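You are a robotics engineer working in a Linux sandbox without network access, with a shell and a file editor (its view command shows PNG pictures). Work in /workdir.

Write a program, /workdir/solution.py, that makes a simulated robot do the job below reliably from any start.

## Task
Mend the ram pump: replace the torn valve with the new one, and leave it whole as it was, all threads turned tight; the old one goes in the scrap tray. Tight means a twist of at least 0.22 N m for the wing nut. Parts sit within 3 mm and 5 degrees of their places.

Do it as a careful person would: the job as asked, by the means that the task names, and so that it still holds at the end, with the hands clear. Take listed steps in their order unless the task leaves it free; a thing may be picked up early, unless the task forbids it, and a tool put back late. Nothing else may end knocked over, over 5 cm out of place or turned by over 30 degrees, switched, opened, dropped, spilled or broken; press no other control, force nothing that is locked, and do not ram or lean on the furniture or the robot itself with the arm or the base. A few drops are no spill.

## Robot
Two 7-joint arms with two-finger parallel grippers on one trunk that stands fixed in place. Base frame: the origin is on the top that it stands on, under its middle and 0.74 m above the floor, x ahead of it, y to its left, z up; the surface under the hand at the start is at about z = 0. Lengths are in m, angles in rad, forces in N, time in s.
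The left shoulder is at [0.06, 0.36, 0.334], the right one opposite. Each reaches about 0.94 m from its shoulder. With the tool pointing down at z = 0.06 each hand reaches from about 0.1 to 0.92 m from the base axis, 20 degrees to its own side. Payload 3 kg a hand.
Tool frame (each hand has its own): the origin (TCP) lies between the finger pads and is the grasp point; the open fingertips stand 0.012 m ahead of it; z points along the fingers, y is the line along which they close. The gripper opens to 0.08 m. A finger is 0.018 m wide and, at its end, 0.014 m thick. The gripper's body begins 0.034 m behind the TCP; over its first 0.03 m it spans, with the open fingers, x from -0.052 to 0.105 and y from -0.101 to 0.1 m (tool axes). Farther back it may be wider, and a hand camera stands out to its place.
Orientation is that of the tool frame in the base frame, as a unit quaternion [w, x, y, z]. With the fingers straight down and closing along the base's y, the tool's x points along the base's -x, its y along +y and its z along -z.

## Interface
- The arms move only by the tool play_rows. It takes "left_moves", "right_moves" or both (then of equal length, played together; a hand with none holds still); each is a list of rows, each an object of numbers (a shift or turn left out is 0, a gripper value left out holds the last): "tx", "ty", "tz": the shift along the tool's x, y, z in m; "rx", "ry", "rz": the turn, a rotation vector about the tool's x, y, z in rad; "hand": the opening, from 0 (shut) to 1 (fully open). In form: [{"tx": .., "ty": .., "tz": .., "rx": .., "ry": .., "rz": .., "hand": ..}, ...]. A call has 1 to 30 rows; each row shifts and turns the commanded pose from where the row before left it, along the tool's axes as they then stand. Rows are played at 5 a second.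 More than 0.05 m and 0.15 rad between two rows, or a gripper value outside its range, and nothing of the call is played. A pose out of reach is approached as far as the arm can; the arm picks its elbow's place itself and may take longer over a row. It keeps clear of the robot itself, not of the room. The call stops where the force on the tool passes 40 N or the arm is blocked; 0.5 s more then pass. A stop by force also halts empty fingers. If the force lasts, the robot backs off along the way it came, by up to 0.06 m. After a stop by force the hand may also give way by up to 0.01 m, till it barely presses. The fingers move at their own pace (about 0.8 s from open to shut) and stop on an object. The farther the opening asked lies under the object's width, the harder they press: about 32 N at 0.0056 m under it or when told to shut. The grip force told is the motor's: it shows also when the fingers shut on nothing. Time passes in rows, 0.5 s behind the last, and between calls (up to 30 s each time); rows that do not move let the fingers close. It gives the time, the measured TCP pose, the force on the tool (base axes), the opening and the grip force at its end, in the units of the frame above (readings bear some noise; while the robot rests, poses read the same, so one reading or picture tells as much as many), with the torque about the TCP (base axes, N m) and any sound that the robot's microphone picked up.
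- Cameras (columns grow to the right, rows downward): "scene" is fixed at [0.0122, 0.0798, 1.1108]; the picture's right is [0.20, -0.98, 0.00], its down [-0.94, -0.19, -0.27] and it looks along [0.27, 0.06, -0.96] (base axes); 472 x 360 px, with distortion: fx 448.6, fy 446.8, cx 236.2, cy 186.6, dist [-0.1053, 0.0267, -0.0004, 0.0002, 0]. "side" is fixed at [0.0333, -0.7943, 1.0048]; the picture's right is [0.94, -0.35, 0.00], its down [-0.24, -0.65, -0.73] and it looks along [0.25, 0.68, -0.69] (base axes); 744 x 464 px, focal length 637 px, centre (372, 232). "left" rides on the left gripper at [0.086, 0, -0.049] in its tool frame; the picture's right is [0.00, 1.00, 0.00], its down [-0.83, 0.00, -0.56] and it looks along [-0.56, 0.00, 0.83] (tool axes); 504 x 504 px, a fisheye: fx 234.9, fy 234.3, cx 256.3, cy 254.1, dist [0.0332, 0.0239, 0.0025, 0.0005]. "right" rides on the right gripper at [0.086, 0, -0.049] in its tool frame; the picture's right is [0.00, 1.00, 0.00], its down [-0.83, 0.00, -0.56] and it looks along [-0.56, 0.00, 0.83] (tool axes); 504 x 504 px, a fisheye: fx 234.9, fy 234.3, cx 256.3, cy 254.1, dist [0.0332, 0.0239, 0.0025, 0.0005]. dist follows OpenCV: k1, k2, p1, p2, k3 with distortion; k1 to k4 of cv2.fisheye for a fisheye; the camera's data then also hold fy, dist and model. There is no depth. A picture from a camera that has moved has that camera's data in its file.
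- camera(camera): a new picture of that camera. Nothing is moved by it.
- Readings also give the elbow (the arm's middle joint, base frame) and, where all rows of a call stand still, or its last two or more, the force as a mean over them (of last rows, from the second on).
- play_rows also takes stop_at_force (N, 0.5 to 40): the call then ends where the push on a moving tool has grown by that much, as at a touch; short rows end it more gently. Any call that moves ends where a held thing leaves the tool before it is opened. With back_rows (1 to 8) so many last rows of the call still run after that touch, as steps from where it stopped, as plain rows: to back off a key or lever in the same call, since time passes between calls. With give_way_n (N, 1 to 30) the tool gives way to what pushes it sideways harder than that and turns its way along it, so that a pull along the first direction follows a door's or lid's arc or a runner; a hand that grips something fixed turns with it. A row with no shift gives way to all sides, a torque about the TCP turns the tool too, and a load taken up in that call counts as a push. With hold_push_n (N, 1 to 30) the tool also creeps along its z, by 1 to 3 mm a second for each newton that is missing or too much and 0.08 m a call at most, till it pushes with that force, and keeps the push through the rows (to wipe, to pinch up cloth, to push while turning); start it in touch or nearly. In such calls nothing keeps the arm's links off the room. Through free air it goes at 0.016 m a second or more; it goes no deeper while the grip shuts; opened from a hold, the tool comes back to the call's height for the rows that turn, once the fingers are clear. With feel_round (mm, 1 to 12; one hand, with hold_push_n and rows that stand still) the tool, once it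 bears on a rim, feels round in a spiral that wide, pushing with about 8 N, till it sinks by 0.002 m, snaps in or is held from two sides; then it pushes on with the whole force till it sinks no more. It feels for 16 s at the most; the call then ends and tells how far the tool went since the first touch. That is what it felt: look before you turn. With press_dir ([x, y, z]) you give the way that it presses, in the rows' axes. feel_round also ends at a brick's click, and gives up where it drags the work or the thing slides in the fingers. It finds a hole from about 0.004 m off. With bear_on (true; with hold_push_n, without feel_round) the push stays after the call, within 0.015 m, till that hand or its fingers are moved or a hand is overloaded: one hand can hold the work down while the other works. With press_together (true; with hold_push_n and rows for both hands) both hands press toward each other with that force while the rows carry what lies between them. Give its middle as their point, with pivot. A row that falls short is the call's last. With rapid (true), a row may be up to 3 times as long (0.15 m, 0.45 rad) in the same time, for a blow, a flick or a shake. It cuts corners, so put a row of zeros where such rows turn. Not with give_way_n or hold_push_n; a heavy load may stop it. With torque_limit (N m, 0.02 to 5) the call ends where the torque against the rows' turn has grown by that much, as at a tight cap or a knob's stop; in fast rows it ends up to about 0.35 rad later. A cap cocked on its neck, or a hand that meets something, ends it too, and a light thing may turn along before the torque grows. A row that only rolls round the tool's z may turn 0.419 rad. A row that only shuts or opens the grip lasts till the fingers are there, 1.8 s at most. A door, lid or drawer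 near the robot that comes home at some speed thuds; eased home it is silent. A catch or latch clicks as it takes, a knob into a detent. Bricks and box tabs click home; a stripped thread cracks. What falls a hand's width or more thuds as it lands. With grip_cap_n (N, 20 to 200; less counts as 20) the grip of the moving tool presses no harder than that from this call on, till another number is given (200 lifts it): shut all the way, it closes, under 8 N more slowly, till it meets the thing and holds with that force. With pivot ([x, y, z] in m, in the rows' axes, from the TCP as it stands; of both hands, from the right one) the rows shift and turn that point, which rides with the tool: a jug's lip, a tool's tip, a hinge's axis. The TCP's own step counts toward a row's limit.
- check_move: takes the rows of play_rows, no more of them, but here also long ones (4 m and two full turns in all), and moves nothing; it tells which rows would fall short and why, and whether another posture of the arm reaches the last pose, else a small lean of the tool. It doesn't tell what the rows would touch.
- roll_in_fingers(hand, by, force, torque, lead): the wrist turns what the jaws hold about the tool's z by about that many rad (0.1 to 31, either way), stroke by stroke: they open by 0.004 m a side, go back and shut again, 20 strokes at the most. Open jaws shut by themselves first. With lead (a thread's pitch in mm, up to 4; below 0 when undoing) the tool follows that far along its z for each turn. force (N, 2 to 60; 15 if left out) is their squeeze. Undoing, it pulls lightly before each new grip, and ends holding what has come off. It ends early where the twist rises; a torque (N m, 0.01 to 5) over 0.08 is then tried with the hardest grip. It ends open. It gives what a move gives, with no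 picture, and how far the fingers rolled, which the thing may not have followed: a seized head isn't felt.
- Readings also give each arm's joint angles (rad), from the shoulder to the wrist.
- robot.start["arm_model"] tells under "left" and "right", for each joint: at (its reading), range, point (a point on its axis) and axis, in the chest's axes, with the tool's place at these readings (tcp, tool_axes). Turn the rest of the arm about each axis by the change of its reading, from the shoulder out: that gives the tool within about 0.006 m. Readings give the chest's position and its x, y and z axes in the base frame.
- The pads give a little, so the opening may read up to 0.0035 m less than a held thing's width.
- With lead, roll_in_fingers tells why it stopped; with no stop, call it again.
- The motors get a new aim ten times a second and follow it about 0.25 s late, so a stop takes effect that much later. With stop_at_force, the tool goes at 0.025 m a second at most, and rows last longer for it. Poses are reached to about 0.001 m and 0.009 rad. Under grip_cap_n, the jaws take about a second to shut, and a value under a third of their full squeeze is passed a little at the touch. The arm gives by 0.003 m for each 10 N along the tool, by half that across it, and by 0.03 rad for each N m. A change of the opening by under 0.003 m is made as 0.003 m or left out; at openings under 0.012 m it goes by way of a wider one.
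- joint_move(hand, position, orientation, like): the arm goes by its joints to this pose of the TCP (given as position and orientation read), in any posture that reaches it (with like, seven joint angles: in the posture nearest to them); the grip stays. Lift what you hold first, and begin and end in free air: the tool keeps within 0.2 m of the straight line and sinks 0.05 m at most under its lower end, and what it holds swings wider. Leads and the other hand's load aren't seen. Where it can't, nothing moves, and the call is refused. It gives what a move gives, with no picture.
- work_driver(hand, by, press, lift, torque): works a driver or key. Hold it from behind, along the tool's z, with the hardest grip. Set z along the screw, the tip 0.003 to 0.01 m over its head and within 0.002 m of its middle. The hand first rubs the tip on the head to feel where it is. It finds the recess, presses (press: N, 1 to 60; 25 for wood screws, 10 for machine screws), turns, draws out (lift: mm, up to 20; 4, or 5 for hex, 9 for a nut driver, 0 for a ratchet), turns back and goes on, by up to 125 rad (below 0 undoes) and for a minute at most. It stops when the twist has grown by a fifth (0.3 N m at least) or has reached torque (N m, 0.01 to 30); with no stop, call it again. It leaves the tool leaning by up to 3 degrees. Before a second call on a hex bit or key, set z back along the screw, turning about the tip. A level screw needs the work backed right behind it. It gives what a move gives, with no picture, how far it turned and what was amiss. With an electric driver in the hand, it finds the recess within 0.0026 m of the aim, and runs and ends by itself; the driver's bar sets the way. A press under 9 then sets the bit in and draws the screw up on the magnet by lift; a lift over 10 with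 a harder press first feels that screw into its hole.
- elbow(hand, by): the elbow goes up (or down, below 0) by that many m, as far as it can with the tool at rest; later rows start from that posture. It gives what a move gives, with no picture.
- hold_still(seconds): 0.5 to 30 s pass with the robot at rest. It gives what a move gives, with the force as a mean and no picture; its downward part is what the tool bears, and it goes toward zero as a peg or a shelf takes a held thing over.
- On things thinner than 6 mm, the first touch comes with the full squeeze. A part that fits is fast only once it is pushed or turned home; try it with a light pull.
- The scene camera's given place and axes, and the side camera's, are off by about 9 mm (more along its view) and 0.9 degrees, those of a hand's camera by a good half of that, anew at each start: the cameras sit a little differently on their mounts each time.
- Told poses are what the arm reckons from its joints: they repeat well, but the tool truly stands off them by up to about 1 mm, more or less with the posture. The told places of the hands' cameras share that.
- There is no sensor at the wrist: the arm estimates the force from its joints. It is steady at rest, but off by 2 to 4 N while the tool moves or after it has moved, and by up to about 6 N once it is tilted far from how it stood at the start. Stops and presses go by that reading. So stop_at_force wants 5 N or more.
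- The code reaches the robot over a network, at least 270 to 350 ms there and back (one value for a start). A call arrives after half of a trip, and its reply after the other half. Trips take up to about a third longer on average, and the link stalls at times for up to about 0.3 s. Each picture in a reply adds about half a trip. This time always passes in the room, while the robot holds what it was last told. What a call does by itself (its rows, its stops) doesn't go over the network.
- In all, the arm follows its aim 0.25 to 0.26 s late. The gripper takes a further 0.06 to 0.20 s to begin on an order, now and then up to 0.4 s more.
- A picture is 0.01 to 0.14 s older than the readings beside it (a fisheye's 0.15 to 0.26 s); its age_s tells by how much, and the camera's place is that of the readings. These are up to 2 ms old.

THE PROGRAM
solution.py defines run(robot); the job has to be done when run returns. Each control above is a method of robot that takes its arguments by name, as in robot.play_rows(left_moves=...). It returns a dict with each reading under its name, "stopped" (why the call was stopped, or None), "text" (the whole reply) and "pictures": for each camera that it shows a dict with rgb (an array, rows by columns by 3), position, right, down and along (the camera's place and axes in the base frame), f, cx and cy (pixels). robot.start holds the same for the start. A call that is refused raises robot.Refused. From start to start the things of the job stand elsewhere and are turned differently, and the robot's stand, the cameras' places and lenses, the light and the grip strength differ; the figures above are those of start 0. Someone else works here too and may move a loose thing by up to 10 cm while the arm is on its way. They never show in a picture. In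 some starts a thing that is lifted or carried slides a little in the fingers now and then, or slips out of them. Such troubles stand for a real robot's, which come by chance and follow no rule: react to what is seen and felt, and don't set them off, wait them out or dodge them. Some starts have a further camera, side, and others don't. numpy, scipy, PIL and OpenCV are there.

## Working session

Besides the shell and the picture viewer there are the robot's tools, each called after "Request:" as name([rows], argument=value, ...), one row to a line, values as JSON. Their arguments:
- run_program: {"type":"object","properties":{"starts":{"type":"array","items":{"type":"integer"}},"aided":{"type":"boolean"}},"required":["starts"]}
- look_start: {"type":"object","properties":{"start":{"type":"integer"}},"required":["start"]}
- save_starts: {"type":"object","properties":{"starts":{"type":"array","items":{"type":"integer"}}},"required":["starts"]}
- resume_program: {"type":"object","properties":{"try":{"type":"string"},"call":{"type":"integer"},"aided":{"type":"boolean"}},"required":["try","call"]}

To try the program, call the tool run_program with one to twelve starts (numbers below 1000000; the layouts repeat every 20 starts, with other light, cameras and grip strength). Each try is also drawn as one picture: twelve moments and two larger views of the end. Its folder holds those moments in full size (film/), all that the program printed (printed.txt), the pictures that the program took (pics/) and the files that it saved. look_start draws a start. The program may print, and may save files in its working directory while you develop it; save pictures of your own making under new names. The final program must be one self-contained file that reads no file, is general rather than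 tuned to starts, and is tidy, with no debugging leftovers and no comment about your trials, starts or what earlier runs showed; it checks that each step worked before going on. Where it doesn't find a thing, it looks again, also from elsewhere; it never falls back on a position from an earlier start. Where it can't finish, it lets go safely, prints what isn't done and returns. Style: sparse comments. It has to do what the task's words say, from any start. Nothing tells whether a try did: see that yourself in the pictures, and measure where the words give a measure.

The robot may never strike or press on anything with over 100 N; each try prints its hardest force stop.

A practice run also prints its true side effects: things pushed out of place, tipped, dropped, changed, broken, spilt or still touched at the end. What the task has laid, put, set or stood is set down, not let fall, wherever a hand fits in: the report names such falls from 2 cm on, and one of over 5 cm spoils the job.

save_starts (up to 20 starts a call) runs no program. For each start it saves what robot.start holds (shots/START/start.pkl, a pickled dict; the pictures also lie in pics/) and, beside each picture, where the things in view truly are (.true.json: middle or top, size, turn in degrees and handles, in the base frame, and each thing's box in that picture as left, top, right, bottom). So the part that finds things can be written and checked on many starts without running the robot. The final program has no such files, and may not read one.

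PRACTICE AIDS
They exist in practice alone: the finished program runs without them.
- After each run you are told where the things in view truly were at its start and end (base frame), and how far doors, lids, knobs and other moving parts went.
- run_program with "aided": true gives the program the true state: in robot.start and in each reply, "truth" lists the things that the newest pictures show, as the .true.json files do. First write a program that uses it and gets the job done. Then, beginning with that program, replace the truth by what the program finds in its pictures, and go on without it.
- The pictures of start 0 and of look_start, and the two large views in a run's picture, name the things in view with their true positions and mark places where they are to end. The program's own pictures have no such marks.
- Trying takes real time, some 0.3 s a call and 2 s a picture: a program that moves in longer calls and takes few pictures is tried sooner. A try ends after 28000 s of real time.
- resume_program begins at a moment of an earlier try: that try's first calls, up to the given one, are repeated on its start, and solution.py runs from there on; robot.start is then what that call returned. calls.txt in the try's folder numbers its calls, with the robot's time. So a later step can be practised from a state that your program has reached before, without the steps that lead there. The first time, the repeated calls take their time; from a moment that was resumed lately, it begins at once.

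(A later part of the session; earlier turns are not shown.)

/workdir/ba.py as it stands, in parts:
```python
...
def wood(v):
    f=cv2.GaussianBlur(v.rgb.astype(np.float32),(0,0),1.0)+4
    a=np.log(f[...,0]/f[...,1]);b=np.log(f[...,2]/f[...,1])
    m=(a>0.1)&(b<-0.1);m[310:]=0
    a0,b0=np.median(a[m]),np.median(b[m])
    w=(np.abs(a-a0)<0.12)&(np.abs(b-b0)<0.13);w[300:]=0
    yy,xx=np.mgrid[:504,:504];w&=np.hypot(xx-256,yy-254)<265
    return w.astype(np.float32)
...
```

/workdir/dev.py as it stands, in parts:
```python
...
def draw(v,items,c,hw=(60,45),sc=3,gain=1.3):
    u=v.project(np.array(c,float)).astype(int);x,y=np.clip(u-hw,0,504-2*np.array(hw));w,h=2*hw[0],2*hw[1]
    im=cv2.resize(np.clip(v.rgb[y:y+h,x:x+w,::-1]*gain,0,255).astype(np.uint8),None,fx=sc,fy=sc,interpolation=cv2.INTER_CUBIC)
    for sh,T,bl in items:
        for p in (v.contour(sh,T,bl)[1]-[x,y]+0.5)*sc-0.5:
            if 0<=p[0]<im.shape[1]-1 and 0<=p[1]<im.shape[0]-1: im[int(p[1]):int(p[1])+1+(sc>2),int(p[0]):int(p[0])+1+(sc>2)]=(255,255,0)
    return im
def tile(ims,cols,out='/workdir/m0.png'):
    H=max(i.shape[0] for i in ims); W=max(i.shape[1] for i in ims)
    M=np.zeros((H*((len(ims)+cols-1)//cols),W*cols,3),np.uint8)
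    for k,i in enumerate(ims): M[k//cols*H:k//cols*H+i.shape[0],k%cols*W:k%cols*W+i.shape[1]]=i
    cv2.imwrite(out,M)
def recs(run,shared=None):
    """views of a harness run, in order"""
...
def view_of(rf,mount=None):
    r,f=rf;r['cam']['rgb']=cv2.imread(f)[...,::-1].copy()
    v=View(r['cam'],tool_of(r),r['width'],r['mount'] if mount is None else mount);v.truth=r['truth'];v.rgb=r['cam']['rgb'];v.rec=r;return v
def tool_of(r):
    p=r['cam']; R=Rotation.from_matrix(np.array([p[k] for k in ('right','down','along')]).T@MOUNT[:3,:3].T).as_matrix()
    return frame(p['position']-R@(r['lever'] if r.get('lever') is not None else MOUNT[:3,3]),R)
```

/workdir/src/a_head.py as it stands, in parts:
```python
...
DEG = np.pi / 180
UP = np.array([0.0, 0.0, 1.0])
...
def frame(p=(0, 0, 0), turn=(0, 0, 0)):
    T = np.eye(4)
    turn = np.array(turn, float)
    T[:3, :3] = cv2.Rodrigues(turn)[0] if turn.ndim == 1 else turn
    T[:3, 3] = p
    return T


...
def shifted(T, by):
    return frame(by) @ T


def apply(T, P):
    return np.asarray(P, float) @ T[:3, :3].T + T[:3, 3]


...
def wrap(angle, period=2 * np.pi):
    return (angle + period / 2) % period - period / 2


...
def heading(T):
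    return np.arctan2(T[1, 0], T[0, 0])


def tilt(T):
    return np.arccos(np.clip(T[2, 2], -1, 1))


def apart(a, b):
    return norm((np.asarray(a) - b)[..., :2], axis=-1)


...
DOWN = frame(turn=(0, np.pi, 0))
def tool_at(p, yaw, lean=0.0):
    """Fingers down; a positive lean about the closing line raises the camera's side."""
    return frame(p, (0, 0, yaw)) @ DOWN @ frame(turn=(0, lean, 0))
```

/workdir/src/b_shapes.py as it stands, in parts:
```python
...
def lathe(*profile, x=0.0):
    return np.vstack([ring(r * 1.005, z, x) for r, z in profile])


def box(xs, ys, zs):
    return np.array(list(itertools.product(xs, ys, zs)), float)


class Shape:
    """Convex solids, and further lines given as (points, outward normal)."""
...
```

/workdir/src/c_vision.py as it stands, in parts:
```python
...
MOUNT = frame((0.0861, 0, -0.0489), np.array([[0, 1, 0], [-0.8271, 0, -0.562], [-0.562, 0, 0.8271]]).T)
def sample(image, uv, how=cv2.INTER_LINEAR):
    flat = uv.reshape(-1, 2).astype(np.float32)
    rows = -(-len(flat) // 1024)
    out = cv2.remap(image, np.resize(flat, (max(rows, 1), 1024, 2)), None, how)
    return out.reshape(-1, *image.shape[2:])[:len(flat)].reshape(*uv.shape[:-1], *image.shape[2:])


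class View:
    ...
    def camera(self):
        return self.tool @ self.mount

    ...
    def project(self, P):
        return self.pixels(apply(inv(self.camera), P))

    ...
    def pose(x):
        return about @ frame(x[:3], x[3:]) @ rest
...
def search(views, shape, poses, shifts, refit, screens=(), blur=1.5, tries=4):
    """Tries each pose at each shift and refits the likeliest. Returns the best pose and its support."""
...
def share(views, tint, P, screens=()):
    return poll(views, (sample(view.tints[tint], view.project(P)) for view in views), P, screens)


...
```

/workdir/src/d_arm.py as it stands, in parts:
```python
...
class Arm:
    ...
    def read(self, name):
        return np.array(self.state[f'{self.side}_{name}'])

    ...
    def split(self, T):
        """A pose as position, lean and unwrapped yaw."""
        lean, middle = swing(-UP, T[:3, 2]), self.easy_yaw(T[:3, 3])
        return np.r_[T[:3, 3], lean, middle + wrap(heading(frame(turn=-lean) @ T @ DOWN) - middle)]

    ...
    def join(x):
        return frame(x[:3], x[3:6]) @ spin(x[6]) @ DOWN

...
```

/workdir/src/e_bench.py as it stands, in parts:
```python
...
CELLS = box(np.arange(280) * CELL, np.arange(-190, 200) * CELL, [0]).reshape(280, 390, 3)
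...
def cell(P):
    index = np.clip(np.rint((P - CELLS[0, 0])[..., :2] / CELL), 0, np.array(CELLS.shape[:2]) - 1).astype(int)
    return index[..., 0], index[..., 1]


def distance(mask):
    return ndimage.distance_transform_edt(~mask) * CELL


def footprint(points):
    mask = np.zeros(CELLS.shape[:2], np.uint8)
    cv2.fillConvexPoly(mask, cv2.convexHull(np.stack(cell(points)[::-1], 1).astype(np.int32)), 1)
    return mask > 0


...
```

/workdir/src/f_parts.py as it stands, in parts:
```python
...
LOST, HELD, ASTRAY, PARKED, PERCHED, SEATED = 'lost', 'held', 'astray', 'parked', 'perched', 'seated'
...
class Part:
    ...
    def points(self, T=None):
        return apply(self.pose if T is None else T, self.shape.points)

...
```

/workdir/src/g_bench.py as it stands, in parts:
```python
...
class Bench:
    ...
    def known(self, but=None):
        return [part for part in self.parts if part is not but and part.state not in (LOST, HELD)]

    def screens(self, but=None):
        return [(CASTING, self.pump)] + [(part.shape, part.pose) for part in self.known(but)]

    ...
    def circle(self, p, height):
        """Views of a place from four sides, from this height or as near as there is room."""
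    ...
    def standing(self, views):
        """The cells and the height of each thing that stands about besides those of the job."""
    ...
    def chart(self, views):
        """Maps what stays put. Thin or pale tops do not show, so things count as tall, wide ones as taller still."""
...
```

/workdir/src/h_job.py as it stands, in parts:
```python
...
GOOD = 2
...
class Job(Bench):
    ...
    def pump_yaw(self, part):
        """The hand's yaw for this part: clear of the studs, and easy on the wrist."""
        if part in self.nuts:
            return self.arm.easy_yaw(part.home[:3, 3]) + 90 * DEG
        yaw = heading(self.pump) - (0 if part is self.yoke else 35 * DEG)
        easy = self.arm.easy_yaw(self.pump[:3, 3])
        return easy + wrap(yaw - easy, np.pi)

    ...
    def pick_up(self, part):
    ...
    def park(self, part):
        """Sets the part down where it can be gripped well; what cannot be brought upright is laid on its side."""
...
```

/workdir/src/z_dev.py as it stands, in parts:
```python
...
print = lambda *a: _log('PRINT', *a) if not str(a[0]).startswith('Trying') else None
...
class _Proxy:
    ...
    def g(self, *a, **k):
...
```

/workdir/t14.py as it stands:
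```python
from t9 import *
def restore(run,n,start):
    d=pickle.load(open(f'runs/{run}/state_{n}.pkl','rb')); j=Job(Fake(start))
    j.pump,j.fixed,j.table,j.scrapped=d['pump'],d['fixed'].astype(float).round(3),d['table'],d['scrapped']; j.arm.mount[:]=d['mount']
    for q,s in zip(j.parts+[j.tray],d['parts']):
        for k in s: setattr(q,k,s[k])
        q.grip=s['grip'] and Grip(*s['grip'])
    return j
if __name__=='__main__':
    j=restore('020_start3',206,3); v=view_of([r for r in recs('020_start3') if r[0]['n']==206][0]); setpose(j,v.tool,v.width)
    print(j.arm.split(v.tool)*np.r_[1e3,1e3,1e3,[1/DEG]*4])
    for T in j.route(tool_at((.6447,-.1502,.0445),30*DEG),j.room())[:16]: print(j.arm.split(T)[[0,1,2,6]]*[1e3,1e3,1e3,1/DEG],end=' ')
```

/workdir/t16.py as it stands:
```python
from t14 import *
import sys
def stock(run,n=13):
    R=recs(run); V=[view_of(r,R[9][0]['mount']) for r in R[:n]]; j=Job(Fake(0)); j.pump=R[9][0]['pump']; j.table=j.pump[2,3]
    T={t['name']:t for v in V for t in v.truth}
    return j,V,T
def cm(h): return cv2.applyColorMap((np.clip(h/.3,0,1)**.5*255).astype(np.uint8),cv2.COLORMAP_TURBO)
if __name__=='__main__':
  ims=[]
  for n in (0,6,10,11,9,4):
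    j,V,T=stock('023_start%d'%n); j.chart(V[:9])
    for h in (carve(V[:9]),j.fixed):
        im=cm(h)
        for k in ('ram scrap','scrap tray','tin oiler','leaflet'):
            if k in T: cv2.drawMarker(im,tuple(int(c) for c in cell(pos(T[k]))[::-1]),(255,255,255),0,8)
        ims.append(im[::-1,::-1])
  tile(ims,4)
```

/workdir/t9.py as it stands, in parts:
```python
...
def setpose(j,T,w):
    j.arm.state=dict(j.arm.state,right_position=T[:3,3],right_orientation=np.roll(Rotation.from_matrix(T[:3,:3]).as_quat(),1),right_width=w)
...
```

View /workdir/m0.png

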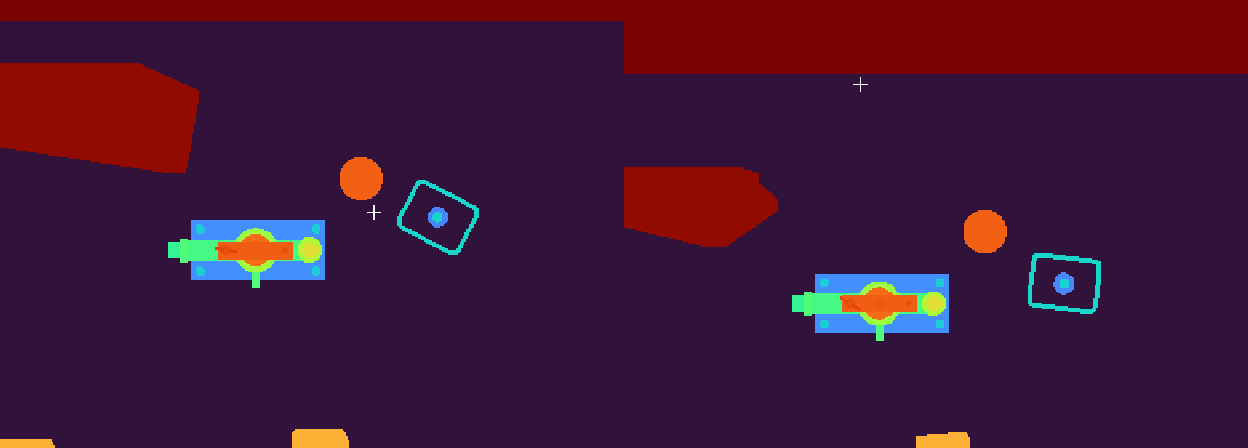

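```bash
cd /workdir && cat > t61.py <<'EOF'
import glob,re,numpy as np
for d in sorted(glob.glob('runs/0[345]*_start*/log.txt')):
    L=open(d).read().split('\n')
    for i,l in enumerate(L):
        if 'TROUBLE in' in l and ('not where' in l or 'missed' in l):
            ctx=[x for x in L[max(0,i-8):i] if '> ' in x]
            if not ctx or 'pick_up' not in ctx[-1] and 'discard' not in ctx[-1]: continue
            ch=[x for x in L[max(0,i-8):i] if 'choose' in x]
            h=next((x for x in L[i:] if re.search(r' hunt \(',x)),None)
            if not ch or not h: continue
            a=np.array(re.findall(r'-?\d+\.?\d*',ch[-1].split('[')[1])[:2],float); b=np.array(h.split('(')[1].split()[:2],float)
            print(d.split('/')[1],ctx[-1].split('> ')[1][8:].ljust(10),a.round(),b.round(),round(np.linalg.norm(a-b)),re.search(r' t([\d.]+)\)',h).group(1),'missed' if 'missed' in l else '')
EOF
python t61.py | cut -c1-90 | tail -60; ls -d runs/0[345]*_start*/log.txt | wc -l
```

```text
035_start129 wing nut   [ 390. -314.] [ 387. -367.] 52 0.0 missed
035_start130 wing nut   [ 569. -241.] [ 523. -320.] 92 0.0 
035_start142 new valve  [217. -65.] [163. -21.] 70 0.0 
035_start143 new valve  [143. 106.] [104. 184.] 88 0.0 
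040_start155 new valve  [308. -49.] [ 303. -124.] 76 0.0 
040_start157 new valve  [146.  93.] [107. 136.] 59 0.0 
040_start158 wing nut   [ 450. -195.] [ 498. -174.] 53 0.0 missed
044_start160 yoke       [ 480. -255.] [ 475. -338.] 83 0.0 
045_start186 air dome   [180.  60.] [262. 105.] 94 0.0 
047_start209 yoke       [600.  61.] [557. 110.] 65 0.0 
048_start214 wing nut   [ 299. -104.] [351. -75.] 59 0.0 
048_start223 torn valve [261. -91.] [272. -92.] 11 0.0 
048_start223 wing nut   [180.  30.] [178.  40.] 11 0.0 
049_start226 new valve  [ 285. -196.] [ 223. -263.] 91 0.0 
049_start227 yoke       [ 480. -315.] [ 395. -291.] 88 0.0 
054_start326 air dome   [179.  60.] [126.  72.] 54 0.0 
054_start333 air dome   [495. 226.] [473. 136.] 92 0.0 
98
```

```bash
cd /workdir && cat > t62.py <<'EOF'
from t16 import *
R=recs('054_start333'); 
best=[]
for rf in R:
    r=rf[0]; T=tool_of(r); 
    if r['pump'] is None: continue
    cam=T@MOUNT; o=np.array([.4,-.08,.09]); d=o-cam[:3,3]; dist=norm(d); ang=np.arccos(d@cam[:3,2]/dist)
    if ang<45*DEG and dist<.36 and cam[2,3]<.3: best.append((dist,np.arctan2(d[1],d[0]),rf))
print(len(best))
ims=[]
for k in range(8):
    c=[b for b in best if abs(wrap(b[1]-k*np.pi/4))<np.pi/8]
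    if not c: continue
    b=min(c,key=lambda b:b[2][0]['cam']['position'][2]+b[0]*.3); v=view_of(b[2]); print(k,b[0]*1e3,v.camera[:3,3]*1e3)
    S=Shape([lathe((35,0),(35,30)),lathe((1,30),(1,176))],step=4)
    ims.append(draw(v,[(S,frame((.4,-.08,0)),None)],(.4,-.08,.08),(80,100),2))
print([t for r in R[:12] for t in r[0]['truth'] if t['name'] in('tin oiler','leaflet')][:2])
tile(ims,4)
EOF
python t62.py
```

```text
18
0 218.15398008838804 [ 208. -156.  163.]
1 241.30348396402496 [ 260. -263.  170.]
2 227.86036542258867 [ 369. -292.  170.]
5 309.8095271535535 [546. 177. 191.]
7 293.59609950867195 [187.  35. 257.]
[{'name': 'tin oiler', 'centre': [0.4, -0.08, 0.088], 'size': [0.072, 0.072, 0.177], 'yaw': -86.0, 'tilt': 0, 'foot_top_z': [0.0, 0.177]}, {'name': 'leaflet', 'centre': [0.482, 0.517, 0.133], 'size': [0.42, 0.193, 0.265], 'yaw': -106.0, 'tilt': 0, 'foot_top_z': [0.0, 0.265]}]
```

View /workdir/m0.png

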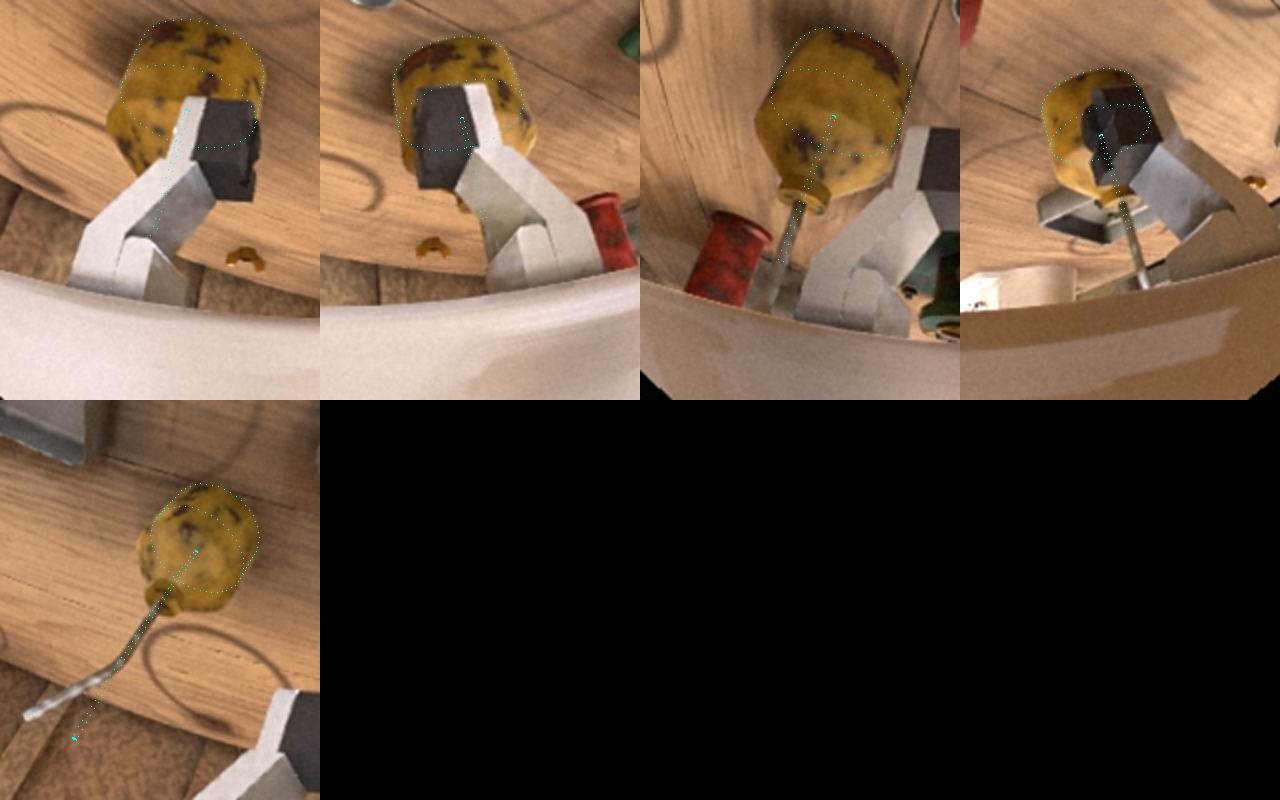

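```bash
cd /workdir && cat > t63.py <<'EOF'
from t16 import *
ims=[]
for run in ('054_start333','054_start326','047_start204'):
    R=recs(run); c=[]
    P=[r[0]['pump'] for r in R if r[0]['pump'] is not None][-1]; px=P[0,3]
    for rf in R:
        r=rf[0]; T=tool_of(r); cam=T@MOUNT
        if r['pump'] is None: continue
        c.append((cam[0,3]-.3*abs(cam[0,2]-.2),cam[2,3],rf))
    a=max(c,key=lambda b:b[0]-b[1]); b=max([x for x in c if x[1]>.38] or c,key=lambda b:b[0])
    for q in (a,b):
        v=view_of(q[2]); im=np.ascontiguousarray(np.clip(v.rgb[:400,40:470,::-1]*1.2,0,255).astype(np.uint8)); print(run,px*1e3,v.camera[:3,3]*1e3)
        for dx,col in ((.43,(0,255,0)),(.48,(255,255,0)),(.53,(255,0,255))):
            for p in v.project(np.c_[np.full(60,px+dx),np.linspace(-.6,.6,60),np.zeros(60)]): cv2.circle(im,(int(p[0]-40),int(p[1])),1,col,-1)
        ims.append(im)
tile([ims[k] for k in (0,2,4,1,3,5)],3)
EOF
python t63.py
```

```text
054_start333 269.9905086652304 [530.  80.  90.]
054_start333 269.9905086652304 [ 508. -214.  470.]
054_start326 370.24146206021385 [ 538. -363.  101.]
054_start326 370.24146206021385 [ 538. -363.  126.]
047_start204 319.67059537992293 [ 511. -371.   86.]
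047_start204 319.67059537992293 [ 512. -371.  106.]
```

View /workdir/m0.png

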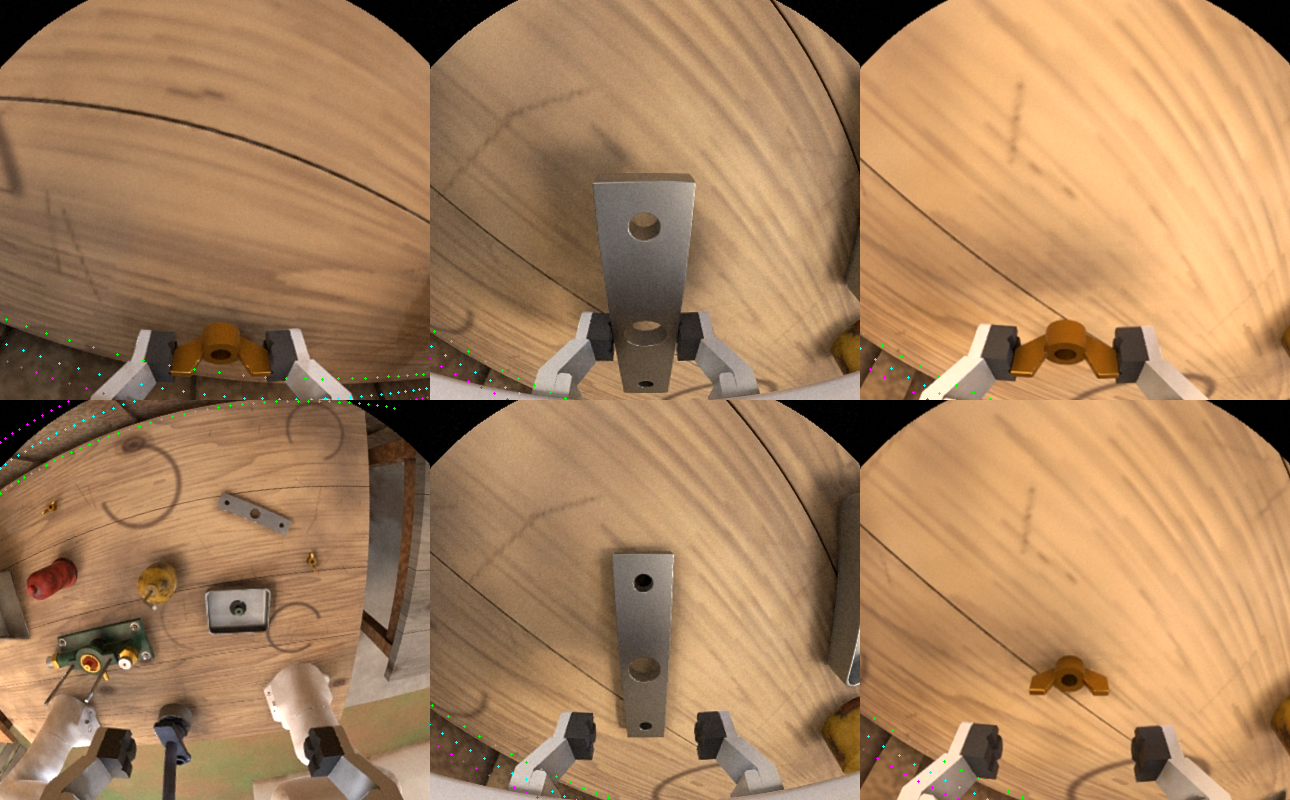

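```bash
cd /workdir && cat > t64.py <<'EOF'
from t16 import *
for run in ('054_start333','054_start326','047_start204','047_start207','047_start211'):
    R=recs(run); P=[r[0]['pump'] for r in R if r[0]['pump'] is not None][-1]; px=P[0,3]; m=R[-1][0]['mount']
    V=[view_of(r,m) for r in R[:30]]
    out=[]
    for dx in np.arange(.43,.62,.01):
        G=box([px+dx],np.arange(-.45,.1,.004),np.arange(.02,.16,.004)).reshape(-1,35,3); vals=[]
        for v in V:
            uv=v.project(G); ok=sample(v.open.astype(np.float32),uv)>.99
            f=sample(v.features[...,0].copy(),uv); f=cv2.GaussianBlur(f,(0,0),1)-cv2.GaussianBlur(f,(0,0),4)
            if ok.mean()>.3 and v.tool[2,3]>.2: vals.append((f,ndimage.binary_erosion(ok,iterations=6)))
        sc=[np.corrcoef(a[oa&ob],b[oa&ob])[0,1] for (a,oa),(b,ob) in itertools.combinations(vals,2) if (oa&ob).sum()>600]
        out.append(np.mean(sc) if sc else 0)
    print(run,round(px,2),np.array(out)*100, 'best',.43+.01*np.argmax(out))
EOF
python t64.py; grep -n "MOVED\|> \|choose" runs/054_start333/log.txt | sed -n '/ 55[0-9] /,/ 60[0-9] /p' | head -12
```

```text
054_start333 0.27 [19. 43.  0.  0.  0.  0.  0.  0.  0.  0.  0.  0.  0.  0.  0.  0.  0.  0.  0.] best 0.44
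054_start326 0.37 [ -3.  38.  66.  60.  24. -11.   0.   0.   0.   0.   0.   0.   0.   0.   0.   0.   0.   0.   0.] best 0.45
047_start204 0.32 [0 0 0 0 0 0 0 0 0 0 0 0 0 0 0 0 0 0 0] best 0.43
047_start207 0.27 [0 0 0 0 0 0 0 0 0 0 0 0 0 0 0 0 0 0 0] best 0.43
047_start211 0.37 [0 0 0 0 0 0 0 0 0 0 0 0 0 0 0 0 0 0 0] best 0.43
182: 559  817  > recover 
184: 561  820  > hunt air dome
187: 563  825  > recover 
189: 565  827  > hunt air dome
190: 570  836   !! MOVED leaflet [482. 517. 133.] [486. 520. 133.]
193: 597  873  choose [473.2 136.5  92.5   0.    0.   -0.  135. ] open 80 db 0.1
195: 597  873  > pick_up air dome
196: 598  873   choose [473.2 136.5  92.5   0.    0.   -0.  135. ] open 80 db 0.1
203: 616  903  > fit air dome
210: 633  925  > pick_up yoke
211: 634  925   choose [ 495.1 -285.3   13.5    0.    -0.     0.    59.9] open 50 db 0.0
218: 650  948  > fit yoke
```

```bash
cd /workdir && nproc && cat > mc.py <<'EOF'
import os; os.environ['OMP_NUM_THREADS']=os.environ['OPENBLAS_NUM_THREADS']='1'
from t16 import *
from multiprocessing import Pool
cv2.setNumThreads(1)
RUNS=[f'047_start{s}' for s in range(200,212)]+[f'048_start{s}' for s in range(212,219)]+['049_start219']
def states(run): return sorted(int(f.split('_')[-1][:-4]) for f in glob.glob(f'runs/{run}/state_*'))
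def fresh_job(run):
    """stock taken anew from the recorded views"""
    R=recs(run); k=[i for i,r in enumerate(R) if 'take_stock' not in r[0]['stack']][0]; V=[view_of(r,R[k][0]['mount']) for r in R[:k]]
    j=restore(run,states(run)[0],int(run.split('start')[1])%20); j.chart(V)
    T={t['name']:t for r in R[:k] for t in r[0]['truth']}
    def reaches(*goals):
        P=np.array([g[:3,3]-.207*g[:3,2] for g in goals]); d=norm(P-j.arm.shoulder,axis=1)
        return d.max()<.80 and d.min()>.17 and max(g[2,3] for g in goals)<.6
    j.arm.reaches=reaches
    return j,V,T
def leaf(t): return apply(frame((*t['centre'][:2],0),t['yaw']*DEG*UP),box((-.21,.21),(-.0965,.0965),[0]))
def park_all(j):
    """yields each part at the time it is picked up again"""
    for part in (*j.nuts[::-1],j.yoke,j.dome):
        part.grip=part.grips[0]; T=tool_at(apply(part.pose,part.grip.height*UP),j.pump_yaw(part)); part.held=inv(T)@part.pose; part.state=HELD; part.straight=True
        setpose(j,shifted(T,(part.lead+.02)*UP),part.grip.span)
        got=[]; j.travel=lambda *a,**k:None
        def sd(p,g): p.pose=g@p.held; p.pose=frame((*p.pose[:2,3],j.table),heading(p.pose)*UP); p.last_hold=p.held; p.held=None; p.state=PARKED; got.append(g)
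        j.set_down=sd; j.confirm=lambda *a:None; j.arm.look=lambda:None
        j.park(part); part.lean=tilt(got[0]@DOWN)/DEG
    j.torn.pose=shifted(j.tray.pose,.004*UP); j.torn.state=ASTRAY; j.scrapped=True
    for part in (j.fresh,j.dome,j.yoke,*j.nuts):
        yield part
        part.pose,part.state=part.home,SEATED
class Got(Exception): pass
def tier(j,part):
    part.misses=part.mishaps=0; part.tried=[]
    setpose(j,tool_at((*part.pose[:2,3],.3),60*DEG),.056)
    ch=j.choose; log=[]
    def choose(*a,**k):
        r=ch(*a,**k); log.append((r,a[1])); return r
    j.choose=choose
    def grip(o): raise Got
    j.arm.grip=grip
    try: j.pick_up(part)
    except Got:
        o,p=log[-1]; r='other' if p is not part else 'drag' if o.stroke is not None else 'good' if o.drawback<GOOD else 'any'
        if getattr(j,'bold',False): r+='*'
    except Stuck: r='NONE'
    for q in j.parts: q.misses=q.mishaps=0; q.tried=[]
    del j.choose; j.bold=False; return r
def one(run):
    j,V,T=fresh_job(run); rng=np.random.default_rng(int(run[-3:])); px=j.pump[0,3]; out=[]
    real=footprint(apply(j.pump,box((-.163,.13),(-.055,.055),[0])))|(apart(CELLS,j.pump[:3,3]+[.13,-.2,0])<.036)|footprint(j.tray.points())|(CELLS[...,0]>px+.44)|(CELLS[...,1]<-.53)
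    if 'leaflet' in T: real|=footprint(leaf(T['leaflet']))
    for b in (j.arm.shoulder,j.idle.shoulder): real|=footprint(box((b[0]-.16,b[0]+.075),(b[1]-.1,b[1]+.1),[0]))
    real|=apart(CELLS,(0,0,0))<.06
    places=[]
    for part in park_all(j):
        home=part.pose; places.append((part.name,home[:2,3],getattr(part,'lean',0))); blocked=real.copy()
        for o in j.known(part):
            if not o.on_pump: blocked|=footprint(o.points())
        blocked=distance(blocked)<.006
        for k in range(N):
            for _ in range(30):
                a,r=rng.uniform(0,2*np.pi),rng.uniform(.05,.1); part.pose=shifted(home,(r*np.cos(a),r*np.sin(a),0))
                if not (footprint(part.points())&blocked).any(): break
            else: continue
            out.append((run,part.name,tier(j,part),part.pose[:2,3].copy(),heading(part.pose)))
    im=cm(j.fixed); im[real&~ndimage.binary_erosion(real)]=(160,160,160); im=cv2.resize(im,None,fx=1,fy=1,interpolation=0)
    for n,p,l in places: cv2.circle(im,tuple(int(c) for c in cell(np.r_[p,0])[::-1]),4,dict(w=(0,200,255),y=(200,200,200),a=(255,0,255),n=(255,128,0))[n[0]],1)
    for _,n,t,p,_ in out: cv2.circle(im,tuple(int(c) for c in cell(np.r_[p,0])[::-1]),2 if t!='good' else 0,dict(g=(0,255,0),a=(255,255,0),o=(255,255,0),d=(0,255,255),N=(255,255,255))[t[0]],-1)
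    return out,im[::-1,::-1][:,40:360],places
if __name__=='__main__':
    N=int(sys.argv[1]); t0=time.time()
    with Pool(os.cpu_count()) as p: res=p.map(one,RUNS,1)
    out=[o for r in res for o in r[0]]; pickle.dump(out,open('mc.pkl','wb'))
    import collections
    for n in ('new valve','air dome','yoke','wing nut'): print(n,dict(collections.Counter(o[2] for o in out if o[1]==n)))
    print('leaning parks',[(r[0][0][0][-3:],n,round(l)) for r in res for n,p,l in r[2] if l>3])
    tile([r[1] for r in res],5); print('%.0f s'%(time.time()-t0))
EOF
timeout 570 python mc.py 6
```

```text
2
new valve {'good': 95, 'any': 11, 'NONE': 5, 'other': 8, 'drag': 1}
air dome {'good': 116, 'NONE': 1, 'any': 3}
yoke {'good': 77, 'any': 20, 'NONE': 23}
wing nut {'good': 175, 'any': 52, 'NONE': 12, 'drag': 1}
leaning parks []
488 s
```

View /workdir/m0.png

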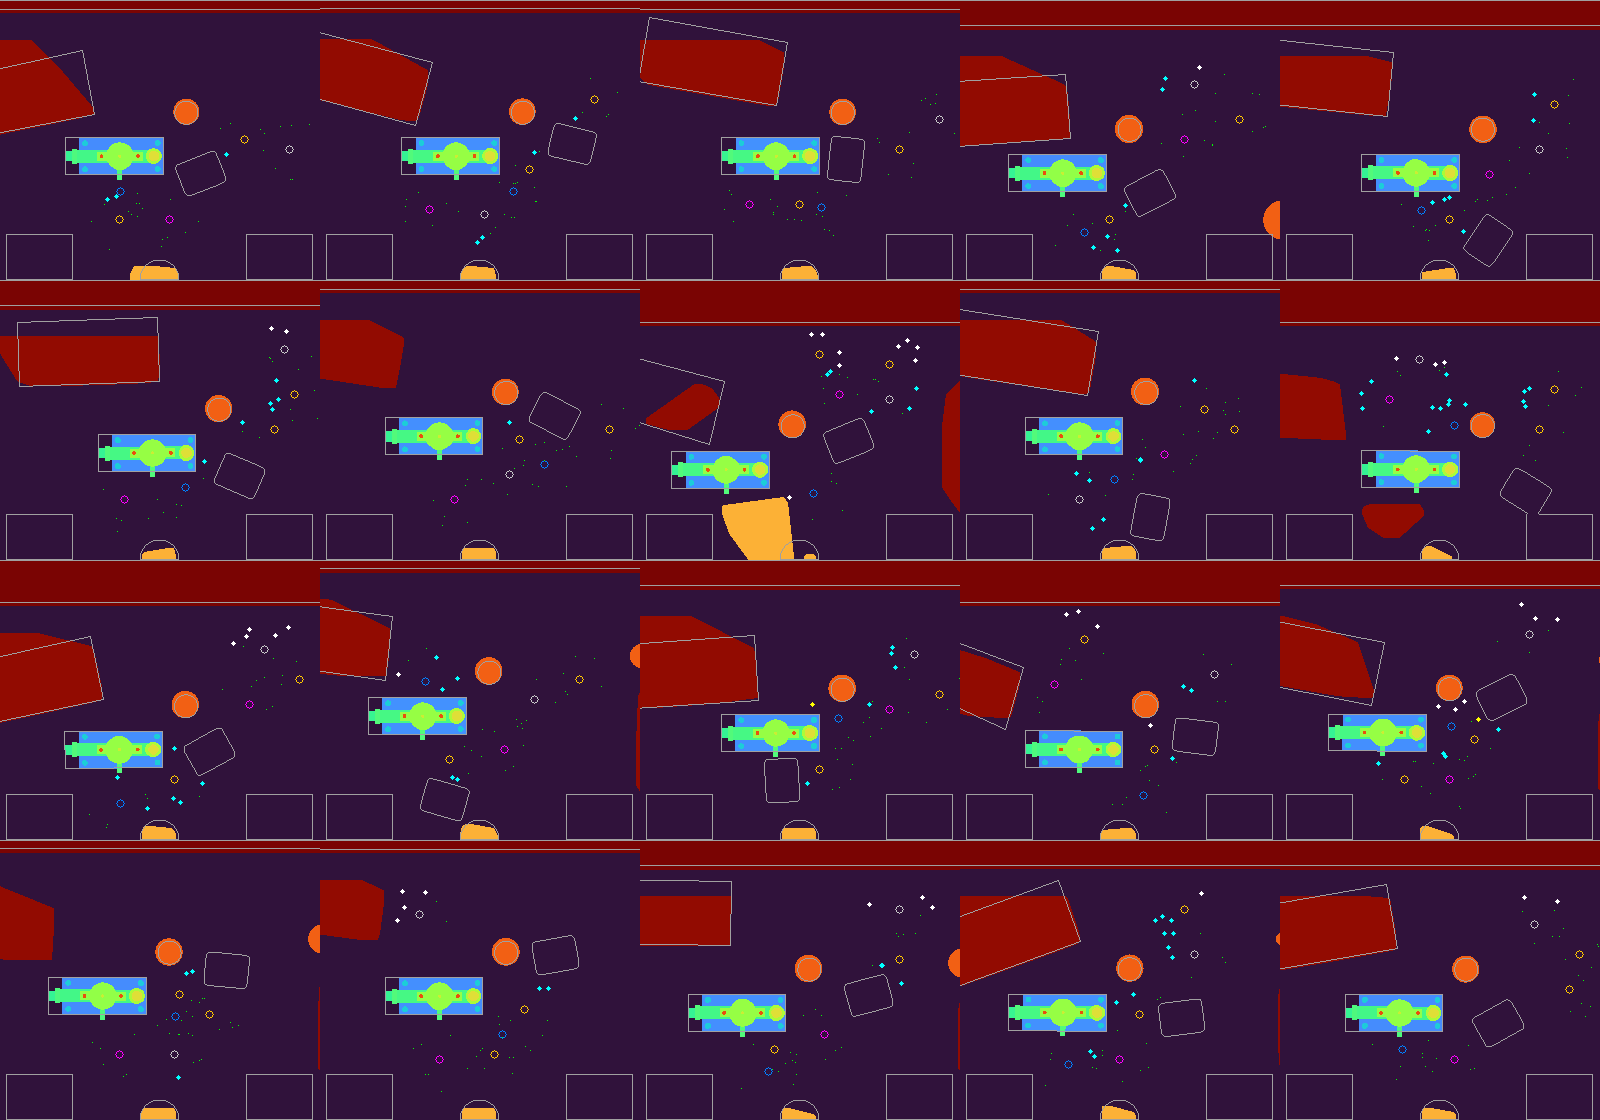

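```bash
cd /workdir && cat > t65.py <<'EOF'
from mc import *
def f(run):
    try: j,V,T=fresh_job(run)
    except Exception as e: return None
    if 'leaflet' not in T: return None
    L=leaf(T['leaflet']); right=L[np.argsort(L[:,1])[:2]]; front=right[right[:,0].argmin()]; top=right.mean(0)
    blobs=[b for b,h in j.standing(V) if CELLS[b][:,0].mean()>j.pump[0,3] and CELLS[b][:,1].mean()>j.pump[1,3]]
    if not blobs: return run,[999]*4
    hull=np.any([footprint(CELLS[b]) for b in blobs],0)
    rect=np.any([footprint(np.c_[cv2.boxPoints(cv2.minAreaRect(CELLS[b][:,:2].astype(np.float32))),np.zeros(4)]) for b in blobs],0)
    return run,[distance(m)[cell(p)]*1e3 for m in (hull,rect) for p in (front,top)]
if __name__=='__main__':
    runs=[d.split('/')[1] for d in sorted(glob.glob('runs/04[5789]_start*')+glob.glob('runs/054_*'))]
    with Pool(2) as p: res=[r for r in p.map(f,runs,1) if r]
    A=np.array([r[1] for r in res]); print(len(A),np.percentile(A,[50,80,90,100],axis=0))
    for r,a in res:
        if max(a)>20: print(r,np.array(a))
EOF
timeout 570 python t65.py
```

```text
40 [[ 8.  0.  3.  0.]
 [25.  0. 12.  0.]
 [36. 14. 16.  0.]
 [85. 62. 73. 33.]]
045_start173 [36.  0. 31.  0.]
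045_start174 [30. 45. 24. 24.]
045_start187 [33.  0.  9.  0.]
047_start200 [ 4. 38.  3.  0.]
047_start207 [74. 13. 73. 11.]
048_start213 [36.  0.  9.  0.]
048_start214 [24. 26. 12.  0.]
049_start227 [30.  0. 15.  0.]
049_start233 [36.  0. 13.  0.]
049_start234 [24.  0.  9.  0.]
054_start333 [85. 62. 54. 33.]
```

```bash
cd /workdir && cat > t66.py <<'EOF'
from mc import *
def f(run):
    try: j,V,T=fresh_job(run)
    except Exception as e: return None
    out=[]; grey=share(V,'grey',CELLS+.02*UP); wood=share(V,'wood',CELLS,j.screens())
    for b,h in j.standing(V):
        (x,y),r=cv2.minEnclosingCircle(CELLS[b][:,:2].astype(np.float32))
        oil=apart(np.array([x,y,0]),j.pump[:3,3]+[.13,-.2,0])<.03; lf=x>j.pump[0,3] and y>j.pump[1,3]
        if oil or lf or (x<.08 and CELLS[b][:,0].max()<.075): continue
        out.append('(%.0f %.0f r%.0f h%.0f g%.2f w%.2f xmax%.0f)'%(x*1e3,y*1e3,r*1e3,h*1e3,grey[b].mean(),wood[b].mean(),CELLS[b][:,0].max()*1e3))
    return run,round(j.pump[0,3],2),' '.join(out)
if __name__=='__main__':
    runs=[d.split('/')[1] for d in sorted(glob.glob('runs/04[5789]_start*')+glob.glob('runs/054_*'))]
    with Pool(2) as p: res=[r for r in p.map(f,runs,1) if r]
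    for r in res:
        if r[2]: print(*r)
EOF
timeout 570 python t66.py
```

```text
045_start174 0.32 (98 155 r75 h84 g0.96 w0.06 xmax153) (133 -491 r16 h168 g0.97 w0.03 xmax147) (317 -493 r107 h276 g0.71 w0.29 xmax423)
045_start175 0.37 (206 -498 r86 h276 g0.71 w0.24 xmax291)
045_start177 0.32 (304 -493 r185 h276 g0.66 w0.30 xmax489) (541 -491 r16 h192 g0.30 w0.39 xmax555)
045_start178 0.32 (326 -498 r206 h276 g0.42 w0.36 xmax531)
045_start181 0.37 (110 178 r43 h72 g0.84 w0.25 xmax123)
045_start187 0.27 (338 -498 r218 h276 g0.47 w0.19 xmax555)
045_start191 0.37 (370 -498 r251 h276 g0.49 w0.32 xmax621)
047_start200 0.37 (93 172 r60 h84 g0.88 w0.15 xmax129)
047_start203 0.32 (178 -491 r59 h240 g0.52 w0.28 xmax237)
047_start207 0.27 (79 125 r133 h276 g0.96 w0.02 xmax186) (335 -498 r215 h276 g0.50 w0.16 xmax549)
047_start209 0.27 (139 140 r92 h156 g0.78 w0.12 xmax165)
047_start211 0.37 (283 -495 r164 h276 g0.63 w0.29 xmax447) (550 -488 r36 h276 g0.21 w0.45 xmax585)
048_start214 0.32 (104 161 r64 h84 g0.98 w0.05 xmax141) (274 -495 r155 h276 g0.72 w0.28 xmax429) (539 -491 r13 h180 g0.26 w0.52 xmax549)
048_start215 0.37 (278 -498 r158 h276 g0.73 w0.27 xmax435) (541 -491 r44 h276 g0.31 w0.39 xmax585)
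048_start217 0.32 (257 -498 r137 h276 g0.68 w0.21 xmax393) (470 -491 r44 h276 g0.39 w0.49 xmax513)
048_start218 0.32 (274 -495 r155 h276 g0.62 w0.35 xmax429) (541 -491 r21 h192 g0.24 w0.42 xmax561)
048_start220 0.37 (715 -278 r17 h276 g0.00 w0.98 xmax717)
048_start222 0.37 (714 -322 r92 h276 g0.00 w0.70 xmax717)
048_start223 0.32 (271 -491 r152 h276 g0.63 w0.27 xmax423) (524 -488 r68 h276 g0.23 w0.52 xmax591)
049_start227 0.27 (208 -498 r89 h276 g0.40 w0.12 xmax297)
049_start231 0.37 (259 -495 r140 h276 g0.64 w0.33 xmax399) (512 -488 r51 h276 g0.18 w0.49 xmax561)
049_start233 0.27 (134 158 r70 h144 g0.86 w0.13 xmax165)
049_start234 0.32 (274 -495 r155 h276 g0.71 w0.25 xmax429) (539 -491 r13 h276 g0.28 w0.43 xmax549)
```

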